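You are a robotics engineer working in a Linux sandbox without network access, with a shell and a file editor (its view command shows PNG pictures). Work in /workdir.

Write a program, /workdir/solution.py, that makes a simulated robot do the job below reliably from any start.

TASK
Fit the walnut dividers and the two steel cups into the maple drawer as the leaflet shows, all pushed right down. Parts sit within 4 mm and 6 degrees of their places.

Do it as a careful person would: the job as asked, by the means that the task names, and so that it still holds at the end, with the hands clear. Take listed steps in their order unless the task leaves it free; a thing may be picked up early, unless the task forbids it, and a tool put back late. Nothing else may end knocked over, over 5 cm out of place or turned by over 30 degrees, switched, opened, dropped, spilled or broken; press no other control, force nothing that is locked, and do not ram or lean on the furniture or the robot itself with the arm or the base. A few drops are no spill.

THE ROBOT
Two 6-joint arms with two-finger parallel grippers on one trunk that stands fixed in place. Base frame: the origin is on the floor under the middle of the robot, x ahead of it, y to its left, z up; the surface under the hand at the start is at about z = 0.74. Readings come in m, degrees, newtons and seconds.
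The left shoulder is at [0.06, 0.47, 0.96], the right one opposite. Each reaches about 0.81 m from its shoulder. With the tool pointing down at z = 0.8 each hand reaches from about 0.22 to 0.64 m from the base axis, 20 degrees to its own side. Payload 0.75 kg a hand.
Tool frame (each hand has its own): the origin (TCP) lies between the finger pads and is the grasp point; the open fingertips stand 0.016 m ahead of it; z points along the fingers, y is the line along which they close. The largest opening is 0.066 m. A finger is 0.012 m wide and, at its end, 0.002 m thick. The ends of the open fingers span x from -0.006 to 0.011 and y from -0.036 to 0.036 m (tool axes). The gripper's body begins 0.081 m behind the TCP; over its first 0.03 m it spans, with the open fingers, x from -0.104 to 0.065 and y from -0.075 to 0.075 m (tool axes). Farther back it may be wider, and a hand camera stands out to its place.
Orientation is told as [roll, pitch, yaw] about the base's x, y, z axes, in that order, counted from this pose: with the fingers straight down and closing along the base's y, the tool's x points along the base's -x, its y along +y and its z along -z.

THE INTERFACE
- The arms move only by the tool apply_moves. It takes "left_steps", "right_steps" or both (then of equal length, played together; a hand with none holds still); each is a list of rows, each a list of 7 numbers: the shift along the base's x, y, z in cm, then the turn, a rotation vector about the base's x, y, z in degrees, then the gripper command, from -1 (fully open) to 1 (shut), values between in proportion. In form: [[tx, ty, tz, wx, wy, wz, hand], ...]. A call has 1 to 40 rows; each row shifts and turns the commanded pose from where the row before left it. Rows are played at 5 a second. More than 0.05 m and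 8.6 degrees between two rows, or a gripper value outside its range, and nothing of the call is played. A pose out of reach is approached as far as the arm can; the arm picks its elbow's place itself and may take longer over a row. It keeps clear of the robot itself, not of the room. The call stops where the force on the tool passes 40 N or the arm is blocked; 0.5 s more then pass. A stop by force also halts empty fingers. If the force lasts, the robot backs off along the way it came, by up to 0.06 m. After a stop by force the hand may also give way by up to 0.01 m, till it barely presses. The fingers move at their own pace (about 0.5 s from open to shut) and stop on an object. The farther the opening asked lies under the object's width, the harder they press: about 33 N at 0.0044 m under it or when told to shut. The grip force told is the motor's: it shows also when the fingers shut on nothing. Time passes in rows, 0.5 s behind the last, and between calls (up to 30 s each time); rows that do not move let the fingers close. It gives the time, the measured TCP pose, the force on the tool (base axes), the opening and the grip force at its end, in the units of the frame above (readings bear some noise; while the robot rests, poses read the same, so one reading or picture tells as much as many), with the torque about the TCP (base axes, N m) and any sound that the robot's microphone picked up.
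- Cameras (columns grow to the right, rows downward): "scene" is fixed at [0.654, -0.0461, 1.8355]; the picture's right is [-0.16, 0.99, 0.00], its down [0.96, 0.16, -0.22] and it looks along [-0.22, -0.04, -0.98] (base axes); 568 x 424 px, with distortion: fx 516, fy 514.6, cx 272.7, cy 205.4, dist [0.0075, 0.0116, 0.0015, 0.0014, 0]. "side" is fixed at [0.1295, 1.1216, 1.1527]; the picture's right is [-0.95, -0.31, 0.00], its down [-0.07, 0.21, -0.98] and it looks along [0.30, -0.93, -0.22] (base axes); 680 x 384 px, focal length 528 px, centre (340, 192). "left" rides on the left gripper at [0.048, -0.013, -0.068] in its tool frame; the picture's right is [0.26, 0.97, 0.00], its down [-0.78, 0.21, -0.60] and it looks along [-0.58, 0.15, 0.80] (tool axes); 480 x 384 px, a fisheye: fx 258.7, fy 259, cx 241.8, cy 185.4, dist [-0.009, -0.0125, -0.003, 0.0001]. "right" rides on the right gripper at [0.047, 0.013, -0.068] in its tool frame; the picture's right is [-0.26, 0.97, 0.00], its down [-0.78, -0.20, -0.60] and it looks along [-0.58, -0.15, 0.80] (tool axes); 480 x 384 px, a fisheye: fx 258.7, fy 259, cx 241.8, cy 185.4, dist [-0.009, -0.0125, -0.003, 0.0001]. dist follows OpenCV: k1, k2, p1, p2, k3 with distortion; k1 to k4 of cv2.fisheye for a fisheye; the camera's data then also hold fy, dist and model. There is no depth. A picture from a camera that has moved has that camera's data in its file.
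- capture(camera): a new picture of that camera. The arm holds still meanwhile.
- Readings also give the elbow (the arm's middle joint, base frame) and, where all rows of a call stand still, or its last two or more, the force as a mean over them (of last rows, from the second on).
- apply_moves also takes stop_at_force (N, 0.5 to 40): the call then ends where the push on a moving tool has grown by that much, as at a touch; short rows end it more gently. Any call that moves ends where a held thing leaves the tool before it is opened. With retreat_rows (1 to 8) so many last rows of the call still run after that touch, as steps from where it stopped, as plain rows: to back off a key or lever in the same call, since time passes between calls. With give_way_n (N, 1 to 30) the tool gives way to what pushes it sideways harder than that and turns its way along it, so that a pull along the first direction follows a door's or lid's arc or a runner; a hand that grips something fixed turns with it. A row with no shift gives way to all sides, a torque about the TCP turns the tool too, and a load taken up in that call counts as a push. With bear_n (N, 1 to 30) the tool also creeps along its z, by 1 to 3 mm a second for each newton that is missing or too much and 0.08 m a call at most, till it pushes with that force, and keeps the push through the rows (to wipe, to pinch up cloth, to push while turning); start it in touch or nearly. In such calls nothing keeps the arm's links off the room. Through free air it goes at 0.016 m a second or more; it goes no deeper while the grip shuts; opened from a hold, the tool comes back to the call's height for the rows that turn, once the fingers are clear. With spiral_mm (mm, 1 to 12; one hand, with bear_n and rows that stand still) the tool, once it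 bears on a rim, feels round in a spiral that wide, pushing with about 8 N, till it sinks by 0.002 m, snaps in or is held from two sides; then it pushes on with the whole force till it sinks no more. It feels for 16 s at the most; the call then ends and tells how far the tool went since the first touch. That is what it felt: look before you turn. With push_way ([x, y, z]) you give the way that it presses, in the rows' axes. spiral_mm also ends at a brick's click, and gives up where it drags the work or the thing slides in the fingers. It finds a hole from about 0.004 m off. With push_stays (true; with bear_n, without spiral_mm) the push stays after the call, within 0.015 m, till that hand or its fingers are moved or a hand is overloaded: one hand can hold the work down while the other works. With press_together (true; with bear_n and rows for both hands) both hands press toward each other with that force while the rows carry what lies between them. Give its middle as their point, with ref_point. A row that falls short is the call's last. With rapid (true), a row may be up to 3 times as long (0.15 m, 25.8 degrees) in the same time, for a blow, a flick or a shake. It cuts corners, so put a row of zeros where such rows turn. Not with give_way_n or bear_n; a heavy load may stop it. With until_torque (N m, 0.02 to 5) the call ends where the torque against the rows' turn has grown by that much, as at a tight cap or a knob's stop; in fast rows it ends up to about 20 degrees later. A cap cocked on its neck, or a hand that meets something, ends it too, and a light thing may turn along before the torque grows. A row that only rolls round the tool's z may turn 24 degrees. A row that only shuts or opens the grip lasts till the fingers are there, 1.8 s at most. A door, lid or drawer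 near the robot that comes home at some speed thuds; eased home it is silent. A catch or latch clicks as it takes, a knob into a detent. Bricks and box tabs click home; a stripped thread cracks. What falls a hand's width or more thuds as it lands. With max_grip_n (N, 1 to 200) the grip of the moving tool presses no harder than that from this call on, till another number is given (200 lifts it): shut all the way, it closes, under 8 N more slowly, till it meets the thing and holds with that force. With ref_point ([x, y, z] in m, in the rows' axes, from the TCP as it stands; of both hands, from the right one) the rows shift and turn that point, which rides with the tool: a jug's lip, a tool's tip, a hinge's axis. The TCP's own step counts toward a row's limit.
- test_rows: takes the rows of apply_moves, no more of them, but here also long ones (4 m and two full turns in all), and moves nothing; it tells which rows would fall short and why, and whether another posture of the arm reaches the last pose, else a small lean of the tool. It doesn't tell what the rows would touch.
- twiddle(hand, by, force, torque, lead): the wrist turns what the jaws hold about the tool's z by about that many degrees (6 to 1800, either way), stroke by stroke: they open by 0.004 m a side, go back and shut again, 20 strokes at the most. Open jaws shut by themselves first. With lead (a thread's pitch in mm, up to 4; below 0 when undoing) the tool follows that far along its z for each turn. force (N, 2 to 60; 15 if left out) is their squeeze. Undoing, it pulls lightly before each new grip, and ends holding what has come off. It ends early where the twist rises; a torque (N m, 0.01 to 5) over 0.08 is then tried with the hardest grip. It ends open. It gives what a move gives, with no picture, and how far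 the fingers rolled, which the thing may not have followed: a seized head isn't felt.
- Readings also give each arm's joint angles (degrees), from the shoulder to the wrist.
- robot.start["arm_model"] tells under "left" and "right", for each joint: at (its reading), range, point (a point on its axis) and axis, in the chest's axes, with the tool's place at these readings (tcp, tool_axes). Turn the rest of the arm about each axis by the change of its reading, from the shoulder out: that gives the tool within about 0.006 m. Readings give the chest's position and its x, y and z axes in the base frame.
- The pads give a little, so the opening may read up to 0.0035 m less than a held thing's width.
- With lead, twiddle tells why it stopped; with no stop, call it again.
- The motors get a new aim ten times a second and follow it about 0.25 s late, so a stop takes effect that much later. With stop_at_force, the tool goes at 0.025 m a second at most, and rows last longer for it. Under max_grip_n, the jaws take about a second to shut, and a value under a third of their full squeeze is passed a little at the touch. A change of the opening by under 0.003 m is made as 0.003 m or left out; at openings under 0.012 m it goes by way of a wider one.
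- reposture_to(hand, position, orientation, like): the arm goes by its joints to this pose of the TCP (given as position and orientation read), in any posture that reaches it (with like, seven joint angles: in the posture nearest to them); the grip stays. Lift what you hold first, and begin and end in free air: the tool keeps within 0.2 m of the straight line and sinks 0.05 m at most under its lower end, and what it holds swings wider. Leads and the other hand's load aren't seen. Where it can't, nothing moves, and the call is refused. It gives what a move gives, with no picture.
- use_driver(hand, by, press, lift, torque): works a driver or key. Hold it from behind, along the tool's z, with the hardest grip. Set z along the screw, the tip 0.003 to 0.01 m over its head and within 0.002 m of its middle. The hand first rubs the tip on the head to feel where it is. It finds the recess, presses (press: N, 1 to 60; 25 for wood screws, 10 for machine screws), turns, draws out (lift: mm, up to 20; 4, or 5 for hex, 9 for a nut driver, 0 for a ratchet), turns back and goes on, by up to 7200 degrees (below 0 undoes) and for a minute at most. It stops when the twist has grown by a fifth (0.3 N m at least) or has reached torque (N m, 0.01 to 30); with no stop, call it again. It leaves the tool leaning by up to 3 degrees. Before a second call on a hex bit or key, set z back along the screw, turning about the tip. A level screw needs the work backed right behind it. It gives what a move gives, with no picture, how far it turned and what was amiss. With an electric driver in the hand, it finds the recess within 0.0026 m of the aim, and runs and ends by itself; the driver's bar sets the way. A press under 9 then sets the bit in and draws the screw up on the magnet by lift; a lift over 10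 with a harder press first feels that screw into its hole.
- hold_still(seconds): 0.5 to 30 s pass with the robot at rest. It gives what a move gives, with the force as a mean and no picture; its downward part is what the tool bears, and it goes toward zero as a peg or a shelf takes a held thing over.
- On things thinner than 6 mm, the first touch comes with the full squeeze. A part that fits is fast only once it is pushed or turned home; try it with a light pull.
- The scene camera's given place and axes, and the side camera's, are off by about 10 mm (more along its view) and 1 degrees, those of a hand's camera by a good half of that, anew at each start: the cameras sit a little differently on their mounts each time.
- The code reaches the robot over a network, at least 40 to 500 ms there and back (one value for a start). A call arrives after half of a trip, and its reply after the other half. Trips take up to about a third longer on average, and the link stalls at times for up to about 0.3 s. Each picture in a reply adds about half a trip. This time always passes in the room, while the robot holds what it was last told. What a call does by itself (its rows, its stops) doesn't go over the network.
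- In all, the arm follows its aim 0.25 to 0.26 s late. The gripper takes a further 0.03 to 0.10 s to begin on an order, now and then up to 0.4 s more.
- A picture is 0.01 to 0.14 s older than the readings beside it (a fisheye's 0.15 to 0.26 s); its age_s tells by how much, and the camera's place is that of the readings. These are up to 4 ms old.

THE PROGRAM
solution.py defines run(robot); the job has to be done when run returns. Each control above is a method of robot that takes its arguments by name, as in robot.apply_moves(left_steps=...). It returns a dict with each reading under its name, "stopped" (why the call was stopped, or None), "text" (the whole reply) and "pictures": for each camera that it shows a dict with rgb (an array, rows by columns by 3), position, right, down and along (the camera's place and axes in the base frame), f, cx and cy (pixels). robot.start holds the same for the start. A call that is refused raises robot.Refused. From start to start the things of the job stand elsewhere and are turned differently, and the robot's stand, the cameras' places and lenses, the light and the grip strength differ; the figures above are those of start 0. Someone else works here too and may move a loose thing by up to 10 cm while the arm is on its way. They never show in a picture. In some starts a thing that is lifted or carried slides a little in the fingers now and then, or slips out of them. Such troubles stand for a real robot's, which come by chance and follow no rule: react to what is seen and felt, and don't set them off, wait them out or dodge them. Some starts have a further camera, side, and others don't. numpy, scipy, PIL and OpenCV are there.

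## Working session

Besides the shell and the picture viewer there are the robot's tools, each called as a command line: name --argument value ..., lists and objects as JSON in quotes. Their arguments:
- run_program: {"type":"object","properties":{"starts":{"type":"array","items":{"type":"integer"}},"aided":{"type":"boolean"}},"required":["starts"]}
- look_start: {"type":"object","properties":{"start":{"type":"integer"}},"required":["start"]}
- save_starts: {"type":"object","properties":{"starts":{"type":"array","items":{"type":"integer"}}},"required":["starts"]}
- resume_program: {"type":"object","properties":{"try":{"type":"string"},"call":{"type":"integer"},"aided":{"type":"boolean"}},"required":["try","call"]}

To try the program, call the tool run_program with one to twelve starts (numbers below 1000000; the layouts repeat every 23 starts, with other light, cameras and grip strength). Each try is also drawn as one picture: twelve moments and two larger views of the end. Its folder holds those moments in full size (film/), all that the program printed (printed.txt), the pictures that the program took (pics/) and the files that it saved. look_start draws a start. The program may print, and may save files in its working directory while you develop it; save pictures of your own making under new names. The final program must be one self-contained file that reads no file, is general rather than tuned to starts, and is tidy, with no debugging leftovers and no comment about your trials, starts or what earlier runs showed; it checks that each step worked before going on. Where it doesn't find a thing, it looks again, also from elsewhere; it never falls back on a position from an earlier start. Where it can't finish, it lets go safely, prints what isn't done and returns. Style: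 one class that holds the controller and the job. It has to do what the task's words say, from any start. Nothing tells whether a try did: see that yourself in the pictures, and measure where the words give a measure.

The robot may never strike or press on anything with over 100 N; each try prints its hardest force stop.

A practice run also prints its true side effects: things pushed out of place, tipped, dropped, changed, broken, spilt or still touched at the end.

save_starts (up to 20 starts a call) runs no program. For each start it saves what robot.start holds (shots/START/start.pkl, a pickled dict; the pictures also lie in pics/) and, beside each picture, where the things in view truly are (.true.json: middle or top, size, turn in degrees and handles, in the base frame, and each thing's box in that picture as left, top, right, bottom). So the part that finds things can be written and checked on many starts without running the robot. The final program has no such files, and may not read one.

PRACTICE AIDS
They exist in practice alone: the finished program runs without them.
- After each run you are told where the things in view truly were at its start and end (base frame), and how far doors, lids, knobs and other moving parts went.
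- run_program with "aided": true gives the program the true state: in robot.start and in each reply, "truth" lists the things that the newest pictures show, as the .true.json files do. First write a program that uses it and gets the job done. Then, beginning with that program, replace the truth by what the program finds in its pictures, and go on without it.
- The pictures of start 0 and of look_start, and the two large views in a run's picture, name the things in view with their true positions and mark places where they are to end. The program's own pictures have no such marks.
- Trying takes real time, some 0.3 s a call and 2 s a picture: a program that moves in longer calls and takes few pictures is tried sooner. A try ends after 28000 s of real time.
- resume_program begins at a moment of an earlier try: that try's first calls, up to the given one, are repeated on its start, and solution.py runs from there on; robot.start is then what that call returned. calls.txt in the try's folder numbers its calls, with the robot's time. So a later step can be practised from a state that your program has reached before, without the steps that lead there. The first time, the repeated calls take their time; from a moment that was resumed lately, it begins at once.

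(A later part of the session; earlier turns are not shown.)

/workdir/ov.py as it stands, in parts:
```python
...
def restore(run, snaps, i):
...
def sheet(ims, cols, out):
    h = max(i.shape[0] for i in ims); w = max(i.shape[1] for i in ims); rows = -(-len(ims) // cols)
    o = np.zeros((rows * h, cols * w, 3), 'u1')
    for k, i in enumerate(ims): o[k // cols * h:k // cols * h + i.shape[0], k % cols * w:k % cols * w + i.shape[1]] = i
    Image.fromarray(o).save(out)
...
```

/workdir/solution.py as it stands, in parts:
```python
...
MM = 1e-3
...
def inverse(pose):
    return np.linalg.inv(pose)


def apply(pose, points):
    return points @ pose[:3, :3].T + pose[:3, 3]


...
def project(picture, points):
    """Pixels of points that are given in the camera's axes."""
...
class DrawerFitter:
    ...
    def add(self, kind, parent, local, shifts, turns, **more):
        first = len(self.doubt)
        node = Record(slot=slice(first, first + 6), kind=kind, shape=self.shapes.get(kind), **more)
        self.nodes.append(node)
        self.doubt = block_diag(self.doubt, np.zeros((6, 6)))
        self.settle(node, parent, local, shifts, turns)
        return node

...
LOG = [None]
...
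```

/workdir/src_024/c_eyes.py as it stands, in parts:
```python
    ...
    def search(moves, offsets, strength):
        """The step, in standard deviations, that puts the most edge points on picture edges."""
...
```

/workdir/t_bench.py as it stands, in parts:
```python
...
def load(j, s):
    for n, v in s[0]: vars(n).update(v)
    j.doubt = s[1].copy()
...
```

```bash
cd /workdir; ls shots | head -50; ls runs
```

```text
0
1
10
100
101
102
103
104
105
106
107
108
109
11
110
111
112
113
114
115
116
117
118
119
12
120
121
122
123
124
125
126
127
128
129
13
130
131
132
133
134
135
136
137
138
139
14
15
16
17
003_start8
004_start8
005_start8
006_start31
006_start8
007_start8
008_start8
009_start1
009_start5
010_start0
010_start11
010_start17
010_start2
010_start22
010_start6
011_start23
011_start25
011_start29
011_start34
012_start46
012_start47
012_start49
012_start50
012_start51
012_start52
012_start53
012_start54
015_start55
015_start56
015_start57
015_start58
015_start59
015_start60
015_start61
015_start62
015_start63
015_start64
015_start65
015_start66
016_start78
016_start82
017_start206
017_start209
018_start206
019_start230
019_start233
019_start236
019_start237
019_start240
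019_start241
019_start242
019_start244
019_start245
019_start246
019_start249
019_start252
020_start140
020_start148
021_start141
021_start143
021_start145
021_start151
022_start263
022_start275
023_start254
023_start255
023_start257
023_start258
023_start261
023_start262
023_start266
023_start270
023_start271
023_start272
023_start273
023_start274
024_start276
024_start279
024_start282
024_start283
024_start284
024_start287
024_start288
024_start290
024_start291
024_start292
024_start293
024_start298
```

```bash
cd /workdir && cat src/z_dev.py; cat mont.py; cat zoom.py
```

```text
import pickle, time, traceback, sys
np.set_printoptions(precision=1, suppress=True, linewidth=220)
KIND = {'maple drawer': 'drawer', 'long divider': 'long', 'notched cross divider': 'cross', 'medium divider': 'medium', 'short divider': 'short', 'square steel cup': 'cup',
        'long divider rest': 'long rest', 'short divider rest': 'short rest', 'drawer leaflet': 'leaflet'}
LOG = [None]
def log(*a): print(*a, file=LOG[0] or sys.stdout, flush=True)
class Mocked: pass
class Spy:
    def __init__(s, robot): s.robot, s.start, s.calls, s.truth, s.time, s.pics, s.Refused = robot, robot.start, 0, robot.start.get('truth'), 0, 0, getattr(robot, 'Refused', ValueError)
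    def __getattr__(s, name):
        def call(**k):
            r = getattr(s.robot, name)(**k); s.calls += 1; s.time = r.get('time', s.time); s.pics += name == 'capture'
            if r.get('truth'): s.truth = r['truth']
            if r.get('stopped'): log('   STOPPED', s.calls, r['stopped'])
            if 'sound' in r.get('text', ''): log('   SOUND', s.calls, [l for l in r['text'].split('\n') if 'sound' in l])
            return r
        return call
class Dev(DrawerFitter):
    def __init__(s, robot):
        s.hunts, s.dropped, s.snaps, s.moves, s.coin = [], [], [], [], np.random.default_rng(int(time.time()))
        super().__init__(Spy(robot))
    def truth_survey(s):
        th = s.robot.truth; th = th['things'] if isinstance(th, dict) else th
        P = {}
        for t in th: P.setdefault(KIND.get(t['name']), []).append(shift(*t['centre'][:2], TABLE) @ turn(z=t['yaw'] * DEG))
        shot = s.shoot(s.scene, s.robot.start['pictures']['scene']); s.outline_table(shot)
        s.drawer = s.add('drawer', None, P['drawer'][0] @ shift(.018), (3, 3, .3), (.1, .1, 1)); s.things.append(s.drawer)
        for kind, (_, slots) in RESTS.items():
            pose = P[kind][0] @ turn(z=np.pi / 2) if kind in P else P['long'][0] @ shift(y=-.0797) if kind == 'long rest' else max(P['medium'], key=lambda p: p[1, 3]) @ shift(-.055, -.0275)
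            rest = s.add(kind, None, pose, (3, 3, .3), (.1, .1, 1)); s.things.append(rest)
            s.parts += [s.add(k, rest, shift(x * MM, y * MM, 31 * MM), (1, .4, .2), (.5, .1, .2)) for k, x, y in slots]
        s.parts += [s.add('cup', None, p @ shift(z=36 * MM), (3, 3, .3), (.1, .1, 2)) for p in P['cup']]; s.things += s.parts[-2:]
        s.place_leaflet(shot)
    def fit(s, shot, bodies):
        s.snaps.append(pickle.dumps(dict(nodes=[{**vars(n), 'shape': None, 'parent': n.parent and n.parent.slot.start // 6, 'held': None, 'camera': None, 'home': None} for n in s.nodes], doubt=s.doubt.astype('f4'),
                       pic=getattr(shot, 'number', 0), cam=shot.camera.slot.start // 6, bodies=[b.slot.start // 6 for b in bodies], call=s.robot.calls)))
        before = bodies[0].pose; cam = shot.camera.pose
        r = super().fit(shot, bodies)
        tw = twist_between(before, cam @ inverse(shot.camera.pose) @ bodies[0].pose) / np.repeat([MM, DEG], 3)
        s.last_note = getattr(s, 'last_note', '') + '%.2f,' % r
        if VERBOSE: log('    fit#%d %s %s %.2f' % (len(s.snaps) - 1, shot.camera.name, '+'.join(sorted({b.kind for b in bodies[:2]})), r), tw)
        return r
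    def confirm(s, shot, thing, *a):
        r = super().confirm(shot, thing, *a)
        if not r: log('    REFUSED', shot.camera.name, thing.kind)
        return r
    def shoot(s, camera, picture=None):
        shot = super().shoot(camera, picture); shot.number = 0 if picture else s.robot.pics
        return shot
    def play(s, arm, path, pressing=False):
        a0, b0, s0 = arm.angles, arm.bias, arm.leads
        super().play(arm, path, pressing)
        s.moves.append(dict(arm=arm.name, start=a0, path=path - arm.errors, end=arm.angles, bias=b0, slack=s0, aim=arm.aim, pressing=pressing, force=arm.force, call=s.robot.calls, held=arm.held and arm.held.kind))
    def locate(s, thing, shot):
        r = super().locate(thing, shot)
        log('locate', thing.kind, shot.camera.name, r, thing.pose[:3, 3] / MM, '%.0f' % (np.arctan2(thing.pose[1, 0], thing.pose[0, 0]) / DEG)); return r
    def plan(s, kind):
        p = super().plan(kind); s.report(p); return p
    def insert(s, arm, seat):
        s.seat, s.word = seat, 'first'; super().insert(arm, seat)
    def wiggle(s, arm, seat, ends, goal, size):
        s.word = 'wig%.1f' % (size / MM); super().wiggle(arm, seat, ends, goal, size)
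    def lower(s, arm, seat, height, pressing=False):
        s.word = 'down' if pressing else 'hover'; super().lower(arm, seat, height, pressing)
    def look(s, arm, part, *a):
        r = super().look(arm, part, *a); s.report(arm, part, s.seat, (s.word if arm.held else 'seated') + '?' * (not r)); return r
    def recover(s, kind):
        try: super().recover(kind)
        except Setback as e: s.report(e); raise
    def advance(s, kind):
        try: s.advance_or_drop(kind)
        except Setback as e: s.report(e); raise
    def identify(s, part, shots, views):
        s.hunts.append(dict(snap=len(s.snaps), part=part.slot.start // 6, pics=[x.number for x in shots], home=(part.home[0] and part.home[0].slot.start // 6, part.home[1]),
                            places=[(p.kind, p.local, bool(p.part)) for p in s.places], things=[t.slot.start // 6 for t in s.things], table=s.table_top, truth=s.robot.truth))
        r = super().identify(part, shots, views)
        log('[%d] IDENTIFY#%d' % (s.robot.calls, len(s.hunts) - 1), part.kind, r, part.parent and part.parent.kind, part.pose[:3, 3] / MM, np.round(part.pose[2, :3], 2).tolist()); return r
    def fit_all(s):
        if ONLY:
            for p in s.places: p.part = p.kind != ONLY and s.drawer
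        while True:
            try: return super().fit_all()
            except Failure as e:
                if not DROPS or any(a.held for a in s.arms): raise
                place = next(p for p in s.places if not p.part); log('GIVE UP', e)
                part = next((p for p in s.strays if p.kind == place.kind), None) or next(p for p in s.parts if p.kind == place.kind and p.parent is not s.drawer)
                if part.kind in ('long', 'cross') and part.parent is None and s.drawer.pose[1, 3] - .2 < part.last[1, 3] < s.drawer.pose[1, 3] + .2: raise
                s.strays = []; s.shunned = []; place.part = part; s.things = [t for t in s.things if t is not part]; s.settle(part, s.drawer, inverse(s.drawer.pose) @ part.pose, 0, 0)
    def advance_or_drop(s, kind):
        arm = next((a for a in s.arms if a.held), None)
        if arm and kind in DROPS and arm.held not in s.dropped and upright(arm.held.pose) and not isinstance(s.robot.robot, Mocked):
            part, c = arm.held, s.coin; s.dropped.append(part); s.again = getattr(s, 'again', 0) + 1; s.dropped = s.dropped * (s.again > AGAIN); s.pause = True; mode = c.choice(['lift', 'carry', 'hover', 'none'], p=DROPS[kind])
            if mode != 'none':
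                if mode == 'lift': goal = motion(np.r_[c.normal(size=3) * [.006, .006, 0], c.normal(size=3) * [TILT, TILT, .06]], part.pose[:3, 3]) @ arm.pose
                elif mode == 'carry':
                    at = part.pose[:2, 3] + c.uniform(.1, .9) * (np.array([.42, 0]) - part.pose[:2, 3])
                    goal = shift(*at - part.pose[:2, 3], TABLE + c.uniform(.15, .2) - part.pose[2, 3]) @ motion(np.r_[0, 0, 0, c.normal(size=3) * [.15, .15, .4]], part.pose[:3, 3]) @ arm.pose
                else:
                    plan = s.plan(kind)
                    if not plan.seat: s.dropped = s.dropped[:-1]; return super().advance(kind)
                    goal = s.drawer.pose @ plan.seat.local @ shift(z=plan.seat.place.mouth + c.uniform(.01, .03)) @ inverse(part.local)
                if np.isfinite(strain(arm, goal)) and s.room(arm, [backward(arm, goal)])[0] > 4 * MM:
                    (s.slide if mode == 'lift' else s.travel)(arm, goal); log('[%d] DROP' % s.robot.calls, kind, mode, part.pose[:3, 3] / MM)
                    s.open_to(arm, min(arm.width + .012, FULL_GAP)); s.open_to(arm, 0); raise Setback('dropped for a test')
        return super().advance(kind)
    def report(s, arm, part=None, seat=None, words=None):
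        head = '[%d %.0fs]' % (s.robot.calls, s.robot.time)
        if isinstance(arm, Exception): return log(head, 'SETBACK', arm, 'gaps', [round(a.gap / MM, 1) for a in s.arms])
        if part is None:
            plan = arm; d = lambda g: 'at=%.0f,%.0f w=%.0f lean=%.0f cam=%+d' % (*g.pose[:2, 3] / MM, g.width / MM, np.degrees(np.arcsin(np.clip(g.pose[0, 2] + g.pose[1, 2], -1, 1))), np.sign(g.pose[0, 0] + g.pose[1, 0]))
            two = plan.taker is not plan.giver
            log(head, 'PLAN', plan.part.kind, 'held' if plan.giver.held else 'pick', 'cost %.1f' % plan.cost, plan.giver.name, d(plan.first), *((plan.taker.name, d(plan.second)) if two else ()),
                *(('lift %.0f' % (plan.seat.lift / MM), plan.seat.local[:2, 3] / MM) if plan.seat else ()))
            return
        o = s.offsets(part, seat.local) / MM
        tilt = twist_between(inverse(arm.intended), part.local) / np.repeat([MM, DEG], 3) if arm.held else ''
        log(head, '%-7s' % words, part.kind, o[0], o[1], 'F', arm.force, 'inhand', tilt)
VERBOSE = True
DROPS, ONLY, AGAIN, TILT = {}, None, 0, .12
def run(robot):
    LOG[0] = open('log.txt', 'w'); job = Dev(robot); t0 = time.time()
    try: job.run()
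    except Exception: traceback.print_exc(file=LOG[0]); print(repr(sys.exc_info()[1]))
    print('placed', sum(bool(p.part) for p in job.places), 'sim %.0f' % job.robot.time, 'real', round(time.time() - t0), 'cpu', round(time.process_time()), 'pics', job.robot.pics)
    LOG[0].close(); pickle.dump((job.snaps, job.moves, job.hunts), open('snaps.pkl', 'wb'))
import sys, cv2, numpy as np
# usage: mont.py out cols scale rot files...
out,cols,sc,rot=sys.argv[1],int(sys.argv[2]),float(sys.argv[3]),int(sys.argv[4])
ims=[]
for f in sys.argv[5:]:
    i=cv2.imread(f)
    if rot: i=i[::-1,::-1].copy()
    i=cv2.resize(i,None,fx=sc,fy=sc,interpolation=cv2.INTER_CUBIC if sc>1 else cv2.INTER_AREA)
    i=(255*(i/255.)**0.75).astype(np.uint8)
    cv2.putText(i,f.split('/')[-1][:-4],(4,14),0,0.5,(0,255,255),1)
    ims.append(i)
H=max(i.shape[0] for i in ims);W=max(i.shape[1] for i in ims)
ims=[cv2.copyMakeBorder(i,0,H-i.shape[0],0,W-i.shape[1],0) for i in ims]
while len(ims)%cols: ims.append(np.zeros_like(ims[0]))
cv2.imwrite(out,np.vstack([np.hstack(ims[k:k+cols]) for k in range(0,len(ims),cols)]))
from fit2 import *
E=Eyes(); E.geo=GEO
shots=runshots(E,'004_start8',8)
def z(k,x,y,w=80,h=64,s=6,gam=.75):
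    im=shots[k].picture['rgb'][::-1,::-1,::-1][y-h//2:y+h//2,x-w//2:x+w//2].astype(np.float32)
    im=(im-im.min())/(im.max()-im.min())
    return (255*np.clip(cv2.resize(im,None,fx=s,fy=s,interpolation=cv2.INTER_LANCZOS4),0,1)**gam).astype(np.uint8)
tile([z(24,190,335),z(2,340,250),z(18,230,175),z(18,125,340),z(2,425,325),z(2,420,245),z(10,200,230),z(13,180,250)],4,'tmp/m.png')
```

```bash
cd /workdir && python - <<'E'
import json,glob
for s in (0,6,22):
    f=glob.glob(f'shots/{s}/**/*scene*.true.json',recursive=True)
    print(f)
    t=json.load(open(f[0]))
    t=t['things'] if isinstance(t,dict) else t
    for x in t:
        if 'leaf' in x['name'] or 'drawer' in x['name']: print(x)
E
ls shots/0 shots/0/pics
```

```text
['shots/0/pics/000_scene.true.json']
{'name': 'maple drawer', 'centre': [0.466, -0.067, 0.79], 'size': [0.364, 0.274, 0.1], 'yaw': -89.0, 'tilt': 0, 'foot_top_z': [0.74, 0.84], 'box': [178, 152, 372, 305]}
['shots/6/pics/000_scene.true.json']
{'name': 'maple drawer', 'centre': [0.423, 0.043, 0.79], 'size': [0.364, 0.274, 0.1], 'yaw': 93.0, 'tilt': 0, 'foot_top_z': [0.74, 0.84], 'box': [159, 99, 383, 307]}
{'name': 'drawer leaflet', 'centre': [0.706, 0.083, 0.873], 'size': [0.42, 0.193, 0.265], 'yaw': -89.0, 'tilt': 0, 'foot_top_z': [0.74, 1.005], 'box': [246, -14, 482, 195]}
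['shots/22/pics/000_scene.true.json']
{'name': 'maple drawer', 'centre': [0.517, -0.044, 0.79], 'size': [0.364, 0.274, 0.1], 'yaw': 1.0, 'tilt': 0, 'foot_top_z': [0.74, 0.84], 'box': [205, 153, 353, 279]}
shots/0:
pics
start.pkl

shots/0/pics:
000_left.json
000_left.png
000_left.true.json
000_right.json
000_right.png
000_right.true.json
000_scene.json
000_scene.png
000_scene.true.json
000_side.json
000_side.png
000_side.true.json
```

```bash
cd /workdir && python mont.py tmp/m.png 4 0.8 0 shots/{0,1,2,6,11,17,21,22}/pics/000_scene.png; ls runs/024_start276/film runs/024_start276 | head -40
```

```text
runs/024_start276:
calls.txt
film
film.png
log.txt
pics
printed.txt
snaps.pkl
solution.py

runs/024_start276/film:
00_0s.png
01_21s.png
02_46s.png
03_103s.png
04_154s.png
05_227s.png
06_293s.png
07_429s.png
08_602s.png
09_804s.png
10_910s.png
11_1047s.png
```

View /workdir/tmp/m.png

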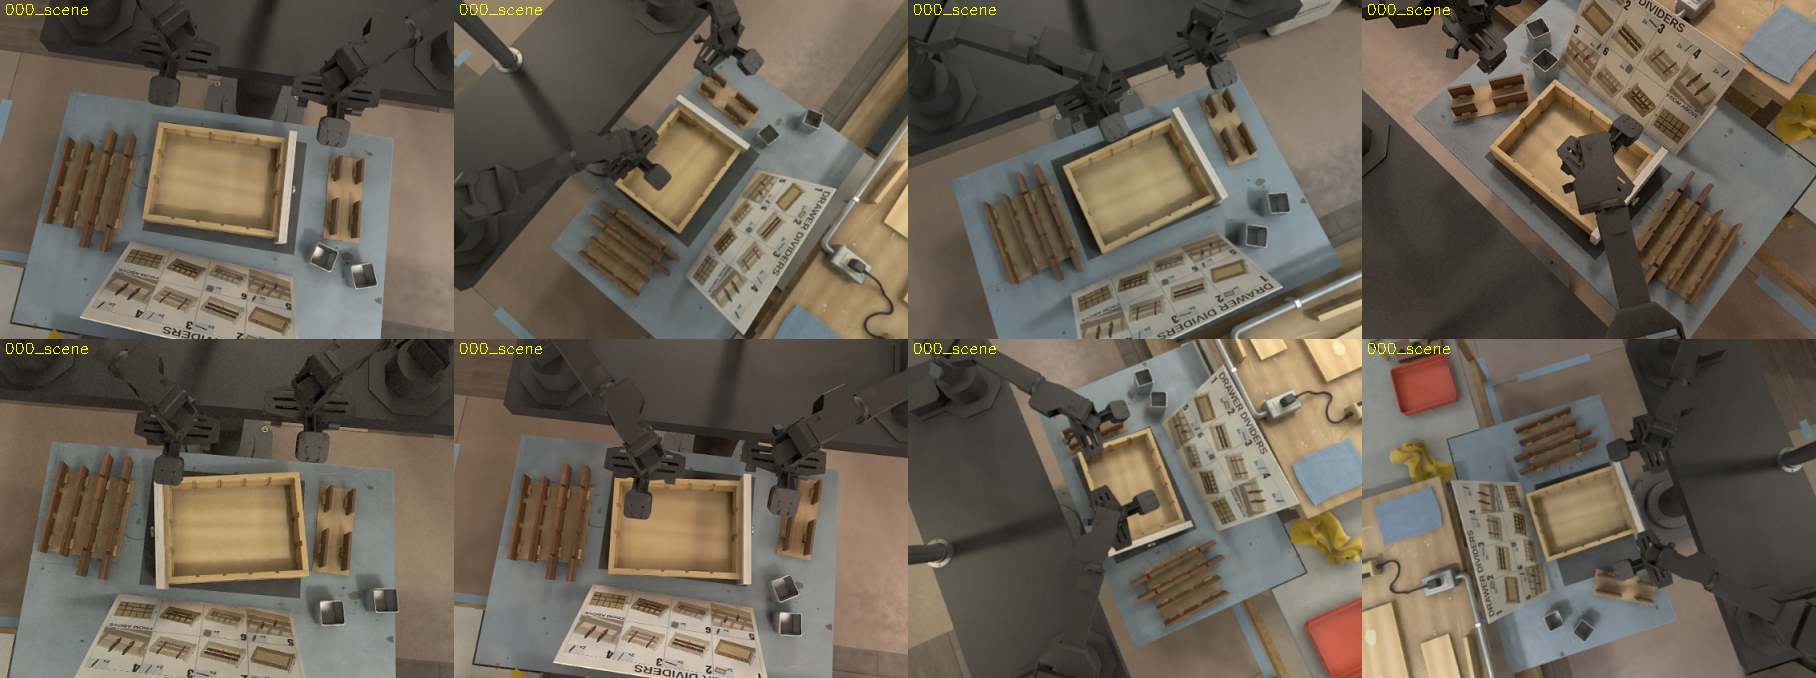

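```bash
cd /workdir && cat > t_leaf.py <<'E'
import sys, pickle, glob, json, numpy as np, cv2
from solution import *
def load(f):
    p=json.load(open(f[:-4]+'.json')); p['rgb']=cv2.imread(f); return p
def rect(run):
    snaps=pickle.load(open(f'runs/{run}/snaps.pkl','rb'))[0]
    best=[]
    seen=set()
    for b in snaps[::-1]:
        s=pickle.loads(b)
        if s['pic'] in seen or not s['pic']: continue
        seen.add(s['pic'])
        leaf=[n for n in s['nodes'] if n['kind']=='leaflet']
        cam=s['nodes'][s['cam']]
        if not leaf or cam['name']=='scene': continue
        L=leaf[0]['pose']
        c=np.array([(55, 210, 265), (55, -210, 265), (-97, -210, 0), (-97, 210, 0)])*MM
        u,v=np.meshgrid(np.linspace(.68,1.05,260),np.linspace(.45,1.08,260))
        P=apply(L,c[0]+u[...,None]*(c[1]-c[0])+v[...,None]*(c[3]-c[0]))
        fs=glob.glob(f'runs/{run}/pics/*_{cam["name"]}.png')
        best.append((s['pic'],cam['name'],cam['pose'],P))
    files=sorted(glob.glob(f'runs/{run}/pics/*.png'))
    return best,files
for run in sys.argv[1:2]:
    b,f=rect(run); print(len(b),len(f),f[:8],b[-1][:2])
E
python t_leaf.py 024_start282; cat ov2.py | head -30
```

```text
221 234 ['runs/024_start282/pics/000_left.png', 'runs/024_start282/pics/000_right.png', 'runs/024_start282/pics/000_scene.png', 'runs/024_start282/pics/000_side.png', 'runs/024_start282/pics/006_scene.png', 'runs/024_start282/pics/007_scene.png', 'runs/024_start282/pics/008_scene.png', 'runs/024_start282/pics/009_scene.png'] (7, 'left')
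"""ov2.py RUN:fit[b|r|a] ... : overlays from several runs"""
from ov import *
import solution; solution.VERBOSE = False; solution.LOG[0] = open('/dev/null', 'w')
ims = []; cache = {}; scale = float(os.environ.get('S', 1.3))
for arg in sys.argv[1:]:
    r, i = arg.split(':'); flags = i.lstrip('0123456789'); i = int(i[:len(i) - len(flags)])
    run = 'runs/' + r.replace('_', '_start'); snaps = cache.setdefault(run, None) or pickle.load(open(run + '/snaps.pkl', 'rb'))[0]; cache[run] = snaps
    j, shot, bodies, f = restore(run, snaps, i)
    if 'b' not in flags and 'r' not in flags: (j.confirm(shot, bodies[0] if len(bodies) == 1 or bodies[0].kind == 'drawer' else bodies[0].parent) if 'c' in flags else j.fit(shot, bodies))
    im = draw(j, shot, [j.drawer] + j.parts if 'a' in flags else bodies, scale, 'r' not in flags)
    cv2.putText(im, f'{arg} {os.path.basename(f)}', (5, 15), 0, .5, (255, 255, 0)); ims.append(im)
sheet(ims, int(os.environ.get('C', 3)), 'tmp/ov.png')
```

```bash
cd /workdir && cat > t_leaf.py <<'E'
from ov import *
import solution; solution.VERBOSE = False; solution.LOG[0] = open('/dev/null', 'w')
ims=[]
for r in sys.argv[1:]:
    run='runs/'+r.replace('_','_start'); snaps=pickle.load(open(run+'/snaps.pkl','rb'))[0]
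    cands=[]; seen=set()
    for i in range(len(snaps)-1,-1,-1):
        s=pickle.loads(snaps[i])
        leaf=[n for n in s['nodes'] if n['kind']=='leaflet']; cam=s['nodes'][s['cam']]
        if s['pic'] in seen or not s['pic'] or not leaf or cam['name']=='scene': continue
        seen.add(s['pic'])
        c=np.array([(55, 210, 265), (55, -210, 265), (-97, -210, 0), (-97, 210, 0)])*MM
        u,v=np.meshgrid(np.linspace(.70,1.03,330),np.linspace(.52,1.03,330))
        P=apply(inverse(cam['pose'])@leaf[0]['pose'],c[0]+u[...,None]*(c[1]-c[0])+v[...,None]*(c[3]-c[0]))
        m=P[165,165]; ang=np.degrees(np.arccos(m[2]/np.linalg.norm(m)))
        n=np.cross(P[0,-1]-P[0,0],P[-1,0]-P[0,0]); n/=np.linalg.norm(n)
        if ang<42: cands.append((abs(n@m)/np.linalg.norm(m)**3,i,P))
    cands.sort(key=lambda x:-x[0])
    k=0
    for sc,i,P in cands[:40:3]:
        j,shot,bodies,f=restore(run,snaps,i)
        px=project(shot.picture,P).astype(np.float32)
        if cv2.remap(shot.clear.astype(np.uint8),px,None,cv2.INTER_NEAREST).mean()<.9: continue
        im=cv2.remap(shot.picture['rgb'][...,::-1].copy(),px,None,cv2.INTER_LANCZOS4).astype(np.float32)
        im=(255*np.clip((im-np.percentile(im,1))/(np.percentile(im,99)-np.percentile(im,1)),0,1)).astype(np.uint8)
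        cv2.putText(im,r,(5,15),0,.5,(255,0,0)); ims.append(im); k+=1
        if k==1: break
    if not k: print('none',r)
sheet(ims,6,'tmp/ov.png')
E
export OMP_NUM_THREADS=1 OPENBLAS_NUM_THREADS=1; python t_leaf.py $(ls runs | grep "^02[34]_" | sed 's/start//')
```

```text
none 023_255
none 023_266
none 023_272
none 024_276
none 024_288
none 024_293
```

View /workdir/tmp/ov.png

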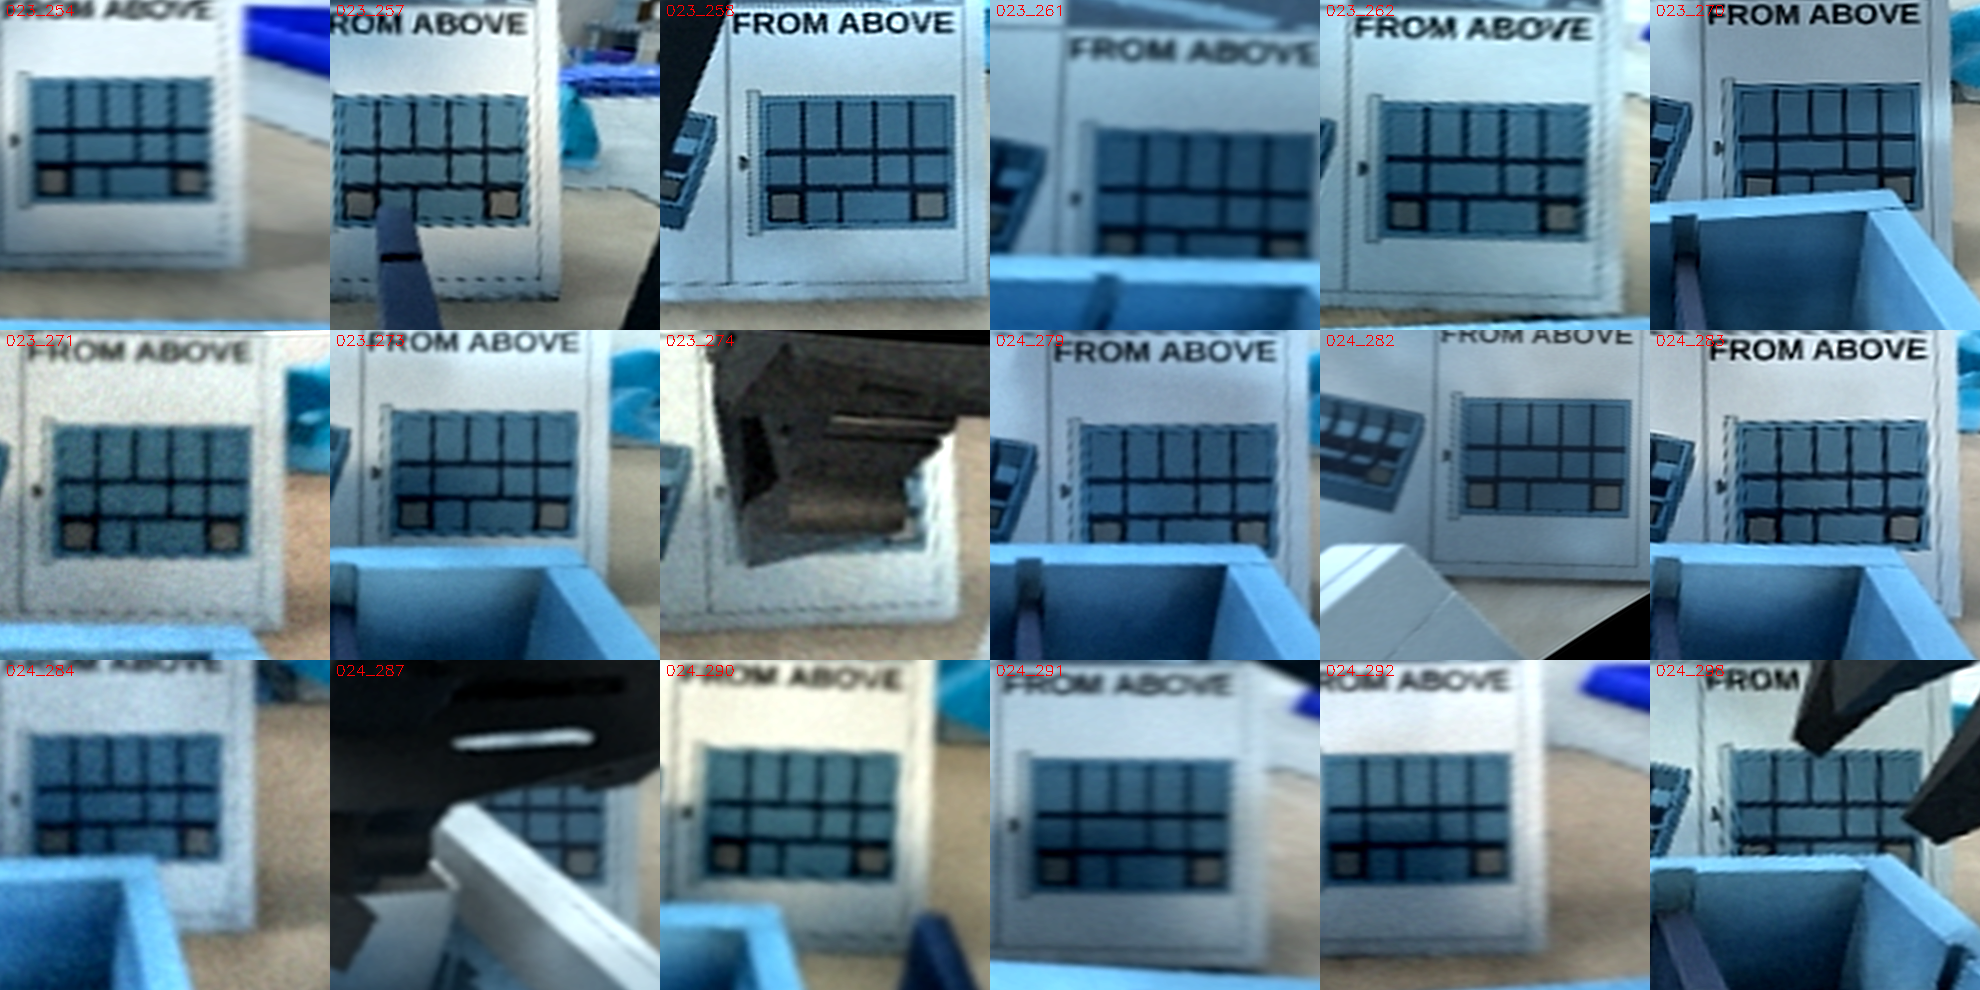

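```bash
cd /workdir && for r in runs/02[234]_*; do grep -B7 "SETBACK the steel cup is not where" $r/log.txt | grep "cup" | sed "s|^|${r#runs/} |" | cut -c1-130; done
```

```text
022_start275     fit#501 left cup 0.93 [ 0.  0. -0.  0. -0.  0.]
022_start275 [482 1028s] seated  cup [0.1 0.  1. ] [0.1 0.  1.2] F [ 2.7 -4.4 -0.3] inhand 
022_start275 [482 1028s] PLAN cup pick cost 7.6 left at=0,19 w=54 lean=-45 cam=-1 right at=-26,0 w=1 lean=38 cam=-1
022_start275     fit#503 left cup 0.21 [-2.6  2.   0.1 -0.   0.  -1.9]
022_start275     fit#504 left cup 0.28 [-2.8  1.2  0.  -0.  -0.  -3.4]
022_start275     REFUSED left cup
022_start275 [484 1037s] SETBACK the steel cup is not where it should be
023_start257     fit#405 left cup 0.70 [-0.1 -0.   0.   0.  -0.  -0. ]
023_start257 [389 841s] seated  cup [-0.2 -0.1  0.4] [-0.2 -0.1  0.4] F [-0.4 -1.  -1.6] inhand 
023_start257 [389 841s] PLAN cup pick cost 2.7 left at=26,-0 w=1 lean=-30 cam=-1 lift 5 [123.3 -83.4]
023_start257     fit#407 left cup 0.46 [-0.8 -1.  -0.2 -0.   0.  -0.6]
023_start257     fit#408 left cup 0.50 [ 0.3  0.6 -0.  -0.  -0.  -2.2]
023_start257     REFUSED left cup
023_start257 [392 854s] SETBACK the steel cup is not where it should be gaps [29.1, 65.9]
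023_start262 [362 726s] PLAN cup pick cost 1.0 left at=0,26 w=1 lean=0 cam=-1 lift 5 [-123.3  -83.4]
023_start262     fit#363 left cup 0.50 [-0.9  0.8 -0.  -0.   0.1  1.2]
023_start262     fit#364 left cup 0.43 [-0.1 -4.4 -0.1 -0.   0.   1. ]
023_start262     REFUSED left cup
023_start262 [365 752s] SETBACK the steel cup is not where it should be gaps [28.9, 66.0]
023_start271     REFUSED left cup
023_start271 [393 797s] seated  cup [ 0.  -0.1 -1.2] [ 0.  -0.1 -1.2] F [ 0.7 -2.1 -0.3] inhand 
023_start271 [393 797s] PLAN cup pick cost 4.4 left at=26,-5 w=1 lean=-45 cam=+1 lift 5 [123.3 -83.4]
023_start271     fit#450 left cup 0.11 [ 0.9  0.2  0.  -0.  -0.  -0.2]
023_start271     fit#451 left cup 0.11 [ 0.9  0.2  0.   0.  -0.   0.1]
023_start271     REFUSED left cup
023_start271 [396 812s] SETBACK the steel cup is not where it should be gaps [28.9, 66.0]
023_start272 [427 927s] seated  cup [ 0.1 -0.1  1.7] [ 0.1 -0.1  1.7] F [ 0.7 -0.7 -1. ] inhand 
023_start272 [427 927s] PLAN cup pick cost 6.5 left at=-19,0 w=54 lean=45 cam=+1 right at=5,-26 w=1 lean=-22 cam=-1
023_start272     fit#459 left cup 0.27 [  5.1 -11.8   2.4  -0.1  -0.3  -2.2]
023_start272     fit#460 left cup 0.27 [  5.1 -11.8   1.9  -0.1  -0.2  -2.3]
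023_start272     REFUSED left cup
023_start272 [429 940s] SETBACK the steel cup is not where it should be gaps [66.0, 65.7]
024_start282 [342 750s] PLAN cup pick cost 1.0 left at=0,26 w=1 lean=-0 cam=+1 lift 5 [123.3 -83.4]
024_start282     fit#366 left cup 0.51 [ 0.3  1.7 -0.2 -0.   0.   2.4]
024_start282     fit#367 left cup 0.52 [-0.6  2.3 -0.3 -0.   0.   4. ]
024_start282     REFUSED left cup
024_start282 [345 767s] SETBACK the steel cup is not where it should be gaps [29.6, 66.0]
024_start282     fit#371 scene cup 0.55 [-1.4 -1.5 -0.  -0.   0.  -1.2]
024_start282     fit#372 scene cup 0.58 [-1.7 -1.9 -0.  -0.   0.  -1.5]
024_start282 [348 784s] PLAN cup pick cost 1.0 left at=0,26 w=1 lean=-0 cam=+1 lift 5 [123.3 -83.4]
024_start282     fit#374 left cup 0.46 [ 1.9  2.5  0.3  0.  -0.   1.9]
024_start282     fit#375 left cup 0.48 [ 1.2  2.6 -0.4 -0.   0.   4.7]
024_start282     REFUSED left cup
024_start282 [350 802s] SETBACK the steel cup is not where it should be gaps [29.6, 66.0]
024_start282     fit#624 left cup 0.65 [-0.8 -0.2  0.5  0.1 -0.4  0.1]
024_start282 [403 1001s] seated  cup [-2.6 -0.   1.7] [-2.7  0.2  2.3] F [0.6 0.2 0.1] inhand 
024_start282 [403 1001s] PLAN cup pick cost 3.6 left at=-26,0 w=1 lean=-38 cam=+1 lift 5 [-123.3  -83.4]
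024_start282     fit#626 left cup 0.17 [-0.  -0.4  0.   0.  -0.   1.2]
024_start282     fit#627 left cup 0.35 [-8.1 -1.4 -0.   0.   0.   2.5]
024_start282     REFUSED left cup
024_start282 [406 1017s] SETBACK the steel cup is not where it should be gaps [28.9, 66.0]
024_start287 [365 759s] PLAN cup pick cost 1.6 left at=0,26 w=1 lean=15 cam=+1 lift 5 [123.3 -83.4]
024_start287     fit#359 left cup 0.57 [ 0.5 -0.5 -0.1 -0.   0.   0.6]
024_start287     fit#360 left cup 0.57 [ 0.5 -0.5 -0.2 -0.   0.   0.6]
024_start287     fit#361 left cup 0.27 [ 0.2 -0.8  0.2 -0.1 -0.  -0.4]
024_start287     fit#362 left cup 0.31 [ 2.   0.5  0.   0.   0.  -5. ]
024_start287     REFUSED left cup
024_start287 [370 780s] SETBACK the steel cup is not where it should be gaps [28.9, 66.0]
024_start291     fit#460 left cup 0.55 [-0.1 -0.1  0.1 -0.1 -0.   0. ]
024_start291 [422 867s] seated  cup [0.4 0.3 0.3] [0.4 0.3 0.6] F [ 1.2 -2.4 -0.7] inhand 
024_start291 [422 867s] PLAN cup pick cost 3.1 left at=26,-5 w=1 lean=-38 cam=-1 lift 5 [123.3 -83.4]
024_start291     fit#462 left cup 0.48 [-1.8 -0.3 -0.2 -0.   0.  -0.9]
024_start291     fit#463 left cup 0.41 [-2.3  0.4 -0.2 -0.   0.  -1.6]
024_start291     REFUSED left cup
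024_start291 [425 878s] SETBACK the steel cup is not where it should be gaps [29.1, 65.9]
```

```bash
cd /workdir && grep -h "seated" runs/02[234]_*/log.txt | python -c "
import sys,re,collections,numpy as np
d=collections.defaultdict(list)
for l in sys.stdin:
    m=re.search(r'seated\??\s+(\w+) \[(.*?)\] \[(.*?)\]',l)
    d[m[1]].append(max(float(m[2].split()[2]),float(m[3].split()[2])))
for k,v in d.items(): print(k,len(v),np.round(np.sort(v)[[0,len(v)//2,-6,-5,-4,-3,-2,-1]],1))
"; cat runs/02[234]_*/log.txt | grep SETBACK | sed 's/.*SETBACK//; s/gaps.*//' | sort | uniq -c | sort -rn
```

```text
long 52 [-0.4 -0.1  0.2  0.2  0.2  0.2  0.2  0.4]
cross 52 [-0.6 -0.1  0.2  0.2  0.2  0.3  0.3  0.3]
medium 51 [-0.6  0.   0.3  0.4  0.4  0.5  0.5  0.5]
short 50 [-0.8 -0.   0.3  0.3  0.3  0.3  0.4  0.4]
cup 50 [-1.5  0.8  1.7  1.7  1.7  2.3  3.3  3.5]
      9  the steel cup is not where it should be 
      9  the drawer is not where it was 
      7  the medium divider is not where it should be 
      4  the left hand missed the short divider 
      2  the steel cup is not right down 
      2  the notched cross divider did not go in 
      2  the left hand missed the medium divider 
      1  the steel cup is not where it should be
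      1  the right arm was stopped: stopped in row 5 (right hand): the held thing left the tool; the commanded pose is now the measured one 
      1  the right arm was stopped: stopped in row 5 (right hand): the held thing left the tool; the commanded pose is now the measured one
      1  the right arm was stopped: stopped in row 15 (right hand): the held thing left the tool; the commanded pose is now the measured one 
      1  the left hand missed the short divider
      1  the left arm was stopped: stopped in row 5 (left hand): the held thing left the tool; the commanded pose is now the measured one 
      1  the left arm does not reach 
```

```bash
cd /workdir && cat ed.py; grep -n "self.send(" src/*.py | cut -c1-140; awk 'length>130 {print FILENAME": "FNR": "length}' src/[a-y]_*.py | wc -l; awk 'length>140 {print FILENAME": "FNR": "length}' src/[a-y]_*.py; python -m pyflakes --version; python -m pycodestyle --version; python -m black --version; sed -n 1,40p t_mock.py
```

```text
def sub(path, old, new):
    path = path if '/' in path or path.endswith('.py') else 'src/' + path + '.py'
    s = open(path).read(); assert s.count(old) == 1, (path, old, s.count(old)); open(path, 'w').write(s.replace(old, new))
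def between(path, first, last, new):
    path = path if '/' in path or path.endswith('.py') else 'src/' + path + '.py'
    s = open(path).read(); assert s.count(first) == 1, (path, first, s.count(first)); a = s.index(first); b = s.index(last, a) if last else len(s)
    open(path, 'w').write(s[:a] + new + s[b:])
src/d_move.py:29:        self.send(arm, rows + [np.zeros(6)])
src/d_move.py:41:            self.send(arm, [np.zeros(6)] * 2)
23
src/c_find.py: 73: 145
src/c_hunt.py: 27: 142
src/c_hunt.py: 93: 141
src/d_move.py: 7: 144
src/f_job.py: 167: 143
import sys, json, pickle, time, traceback; from solution import *
import solution; solution.VERBOSE = False
class Mock(Mocked):
    def __init__(s, st):
        s.start = st; s.pose = {n: DrawerFitter.reading(st, n) for n in ('left', 'right')}; s.gap = dict(left=.066, right=.066); s.t = 0; s.width = dict(left=0, right=0)
    def apply_moves(s, **k):
        for n in s.pose:
            for r in k.get(n + '_steps', []):
                assert np.linalg.norm(r[:3]) <= 5 and np.linalg.norm(r[3:6]) <= 8.6, r
                s.pose[n] = motion(np.r_[np.array(r[:3]) / 100, np.radians(r[3:6])], s.pose[n][:3, 3]) @ s.pose[n]; s.t += .2
                s.gap[n] = max((1 - r[6]) / 2 * .066, s.width[n])
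        s.t += 1; o = dict(stopped=None, time=s.t, text='')
        for n in s.pose:
            o[n + '_position'] = s.pose[n][:3, 3]; o[n + '_orientation'] = Rotation.from_matrix(s.pose[n][:3, :3] @ np.diag([-1., 1, -1])).as_euler('xyz', degrees=True)
            o[n + '_finger_gap'] = s.gap[n]; o[n + '_wrist_force'] = [0, 0, 0]; o[n + '_gripper_force'] = 30
        return o
class M(Dev):
    blind = False
    def shoot(s, camera, picture=None):
        if s.blind: s.robot.pics += 1; return None
        return super().shoot(camera, picture)
    def fit(s, shot, bodies, *a, **k):
        return 1.0 if s.blind else super().fit(shot, bodies)
    def take(s, arm, part, grip, *a):
        s.robot.robot.width[arm.name] = max(grip.width - MM, 0); return super().take(arm, part, grip, *a)
    def draw_nearer(s): s.log.append('DRAW'); super().draw_nearer()
    def report(s, plan, *a):
        if isinstance(plan, Exception): raise RuntimeError(repr(plan))
        if a: return
        if V: super().report(plan)
        if plan.giver.held: s.log.append('%s%s%.1f/%s' % ('>' if plan.taker is not plan.giver else '', plan.taker.name[0], plan.cost, plan.seat and round(plan.seat.lift / MM)))
        else: s.log.append('|%s:%s' % (plan.part.kind[:2] + 'w' * bool(plan.first.width < .003), plan.giver.name[0]))
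    def watch(s, arm, target, facing, *a):
        super().watch(arm, target, facing, *a); l = target - arm.camera.pose[:3, 3]; d = np.linalg.norm(l)
        s.log[-1] += '(%.0f,%.0f)' % (d * 100, np.degrees(np.arccos(abs(l @ facing) / d)))
def mk(s):
    st = pickle.load(open(f'shots/{s}/start.pkl', 'rb')); th = json.load(open(f'shots/{s}/pics/000_scene.true.json'))['things']
    for c in ('left', 'right'): th += [t for t in json.load(open(f'shots/{s}/pics/000_{c}.true.json'))['things'] if t['centre'] not in [u['centre'] for u in th]]
    st['truth'] = th
    return M(Mock(st))
python3.13: No module named pyflakes
python3.13: No module named pycodestyle
python3.13: No module named black
```

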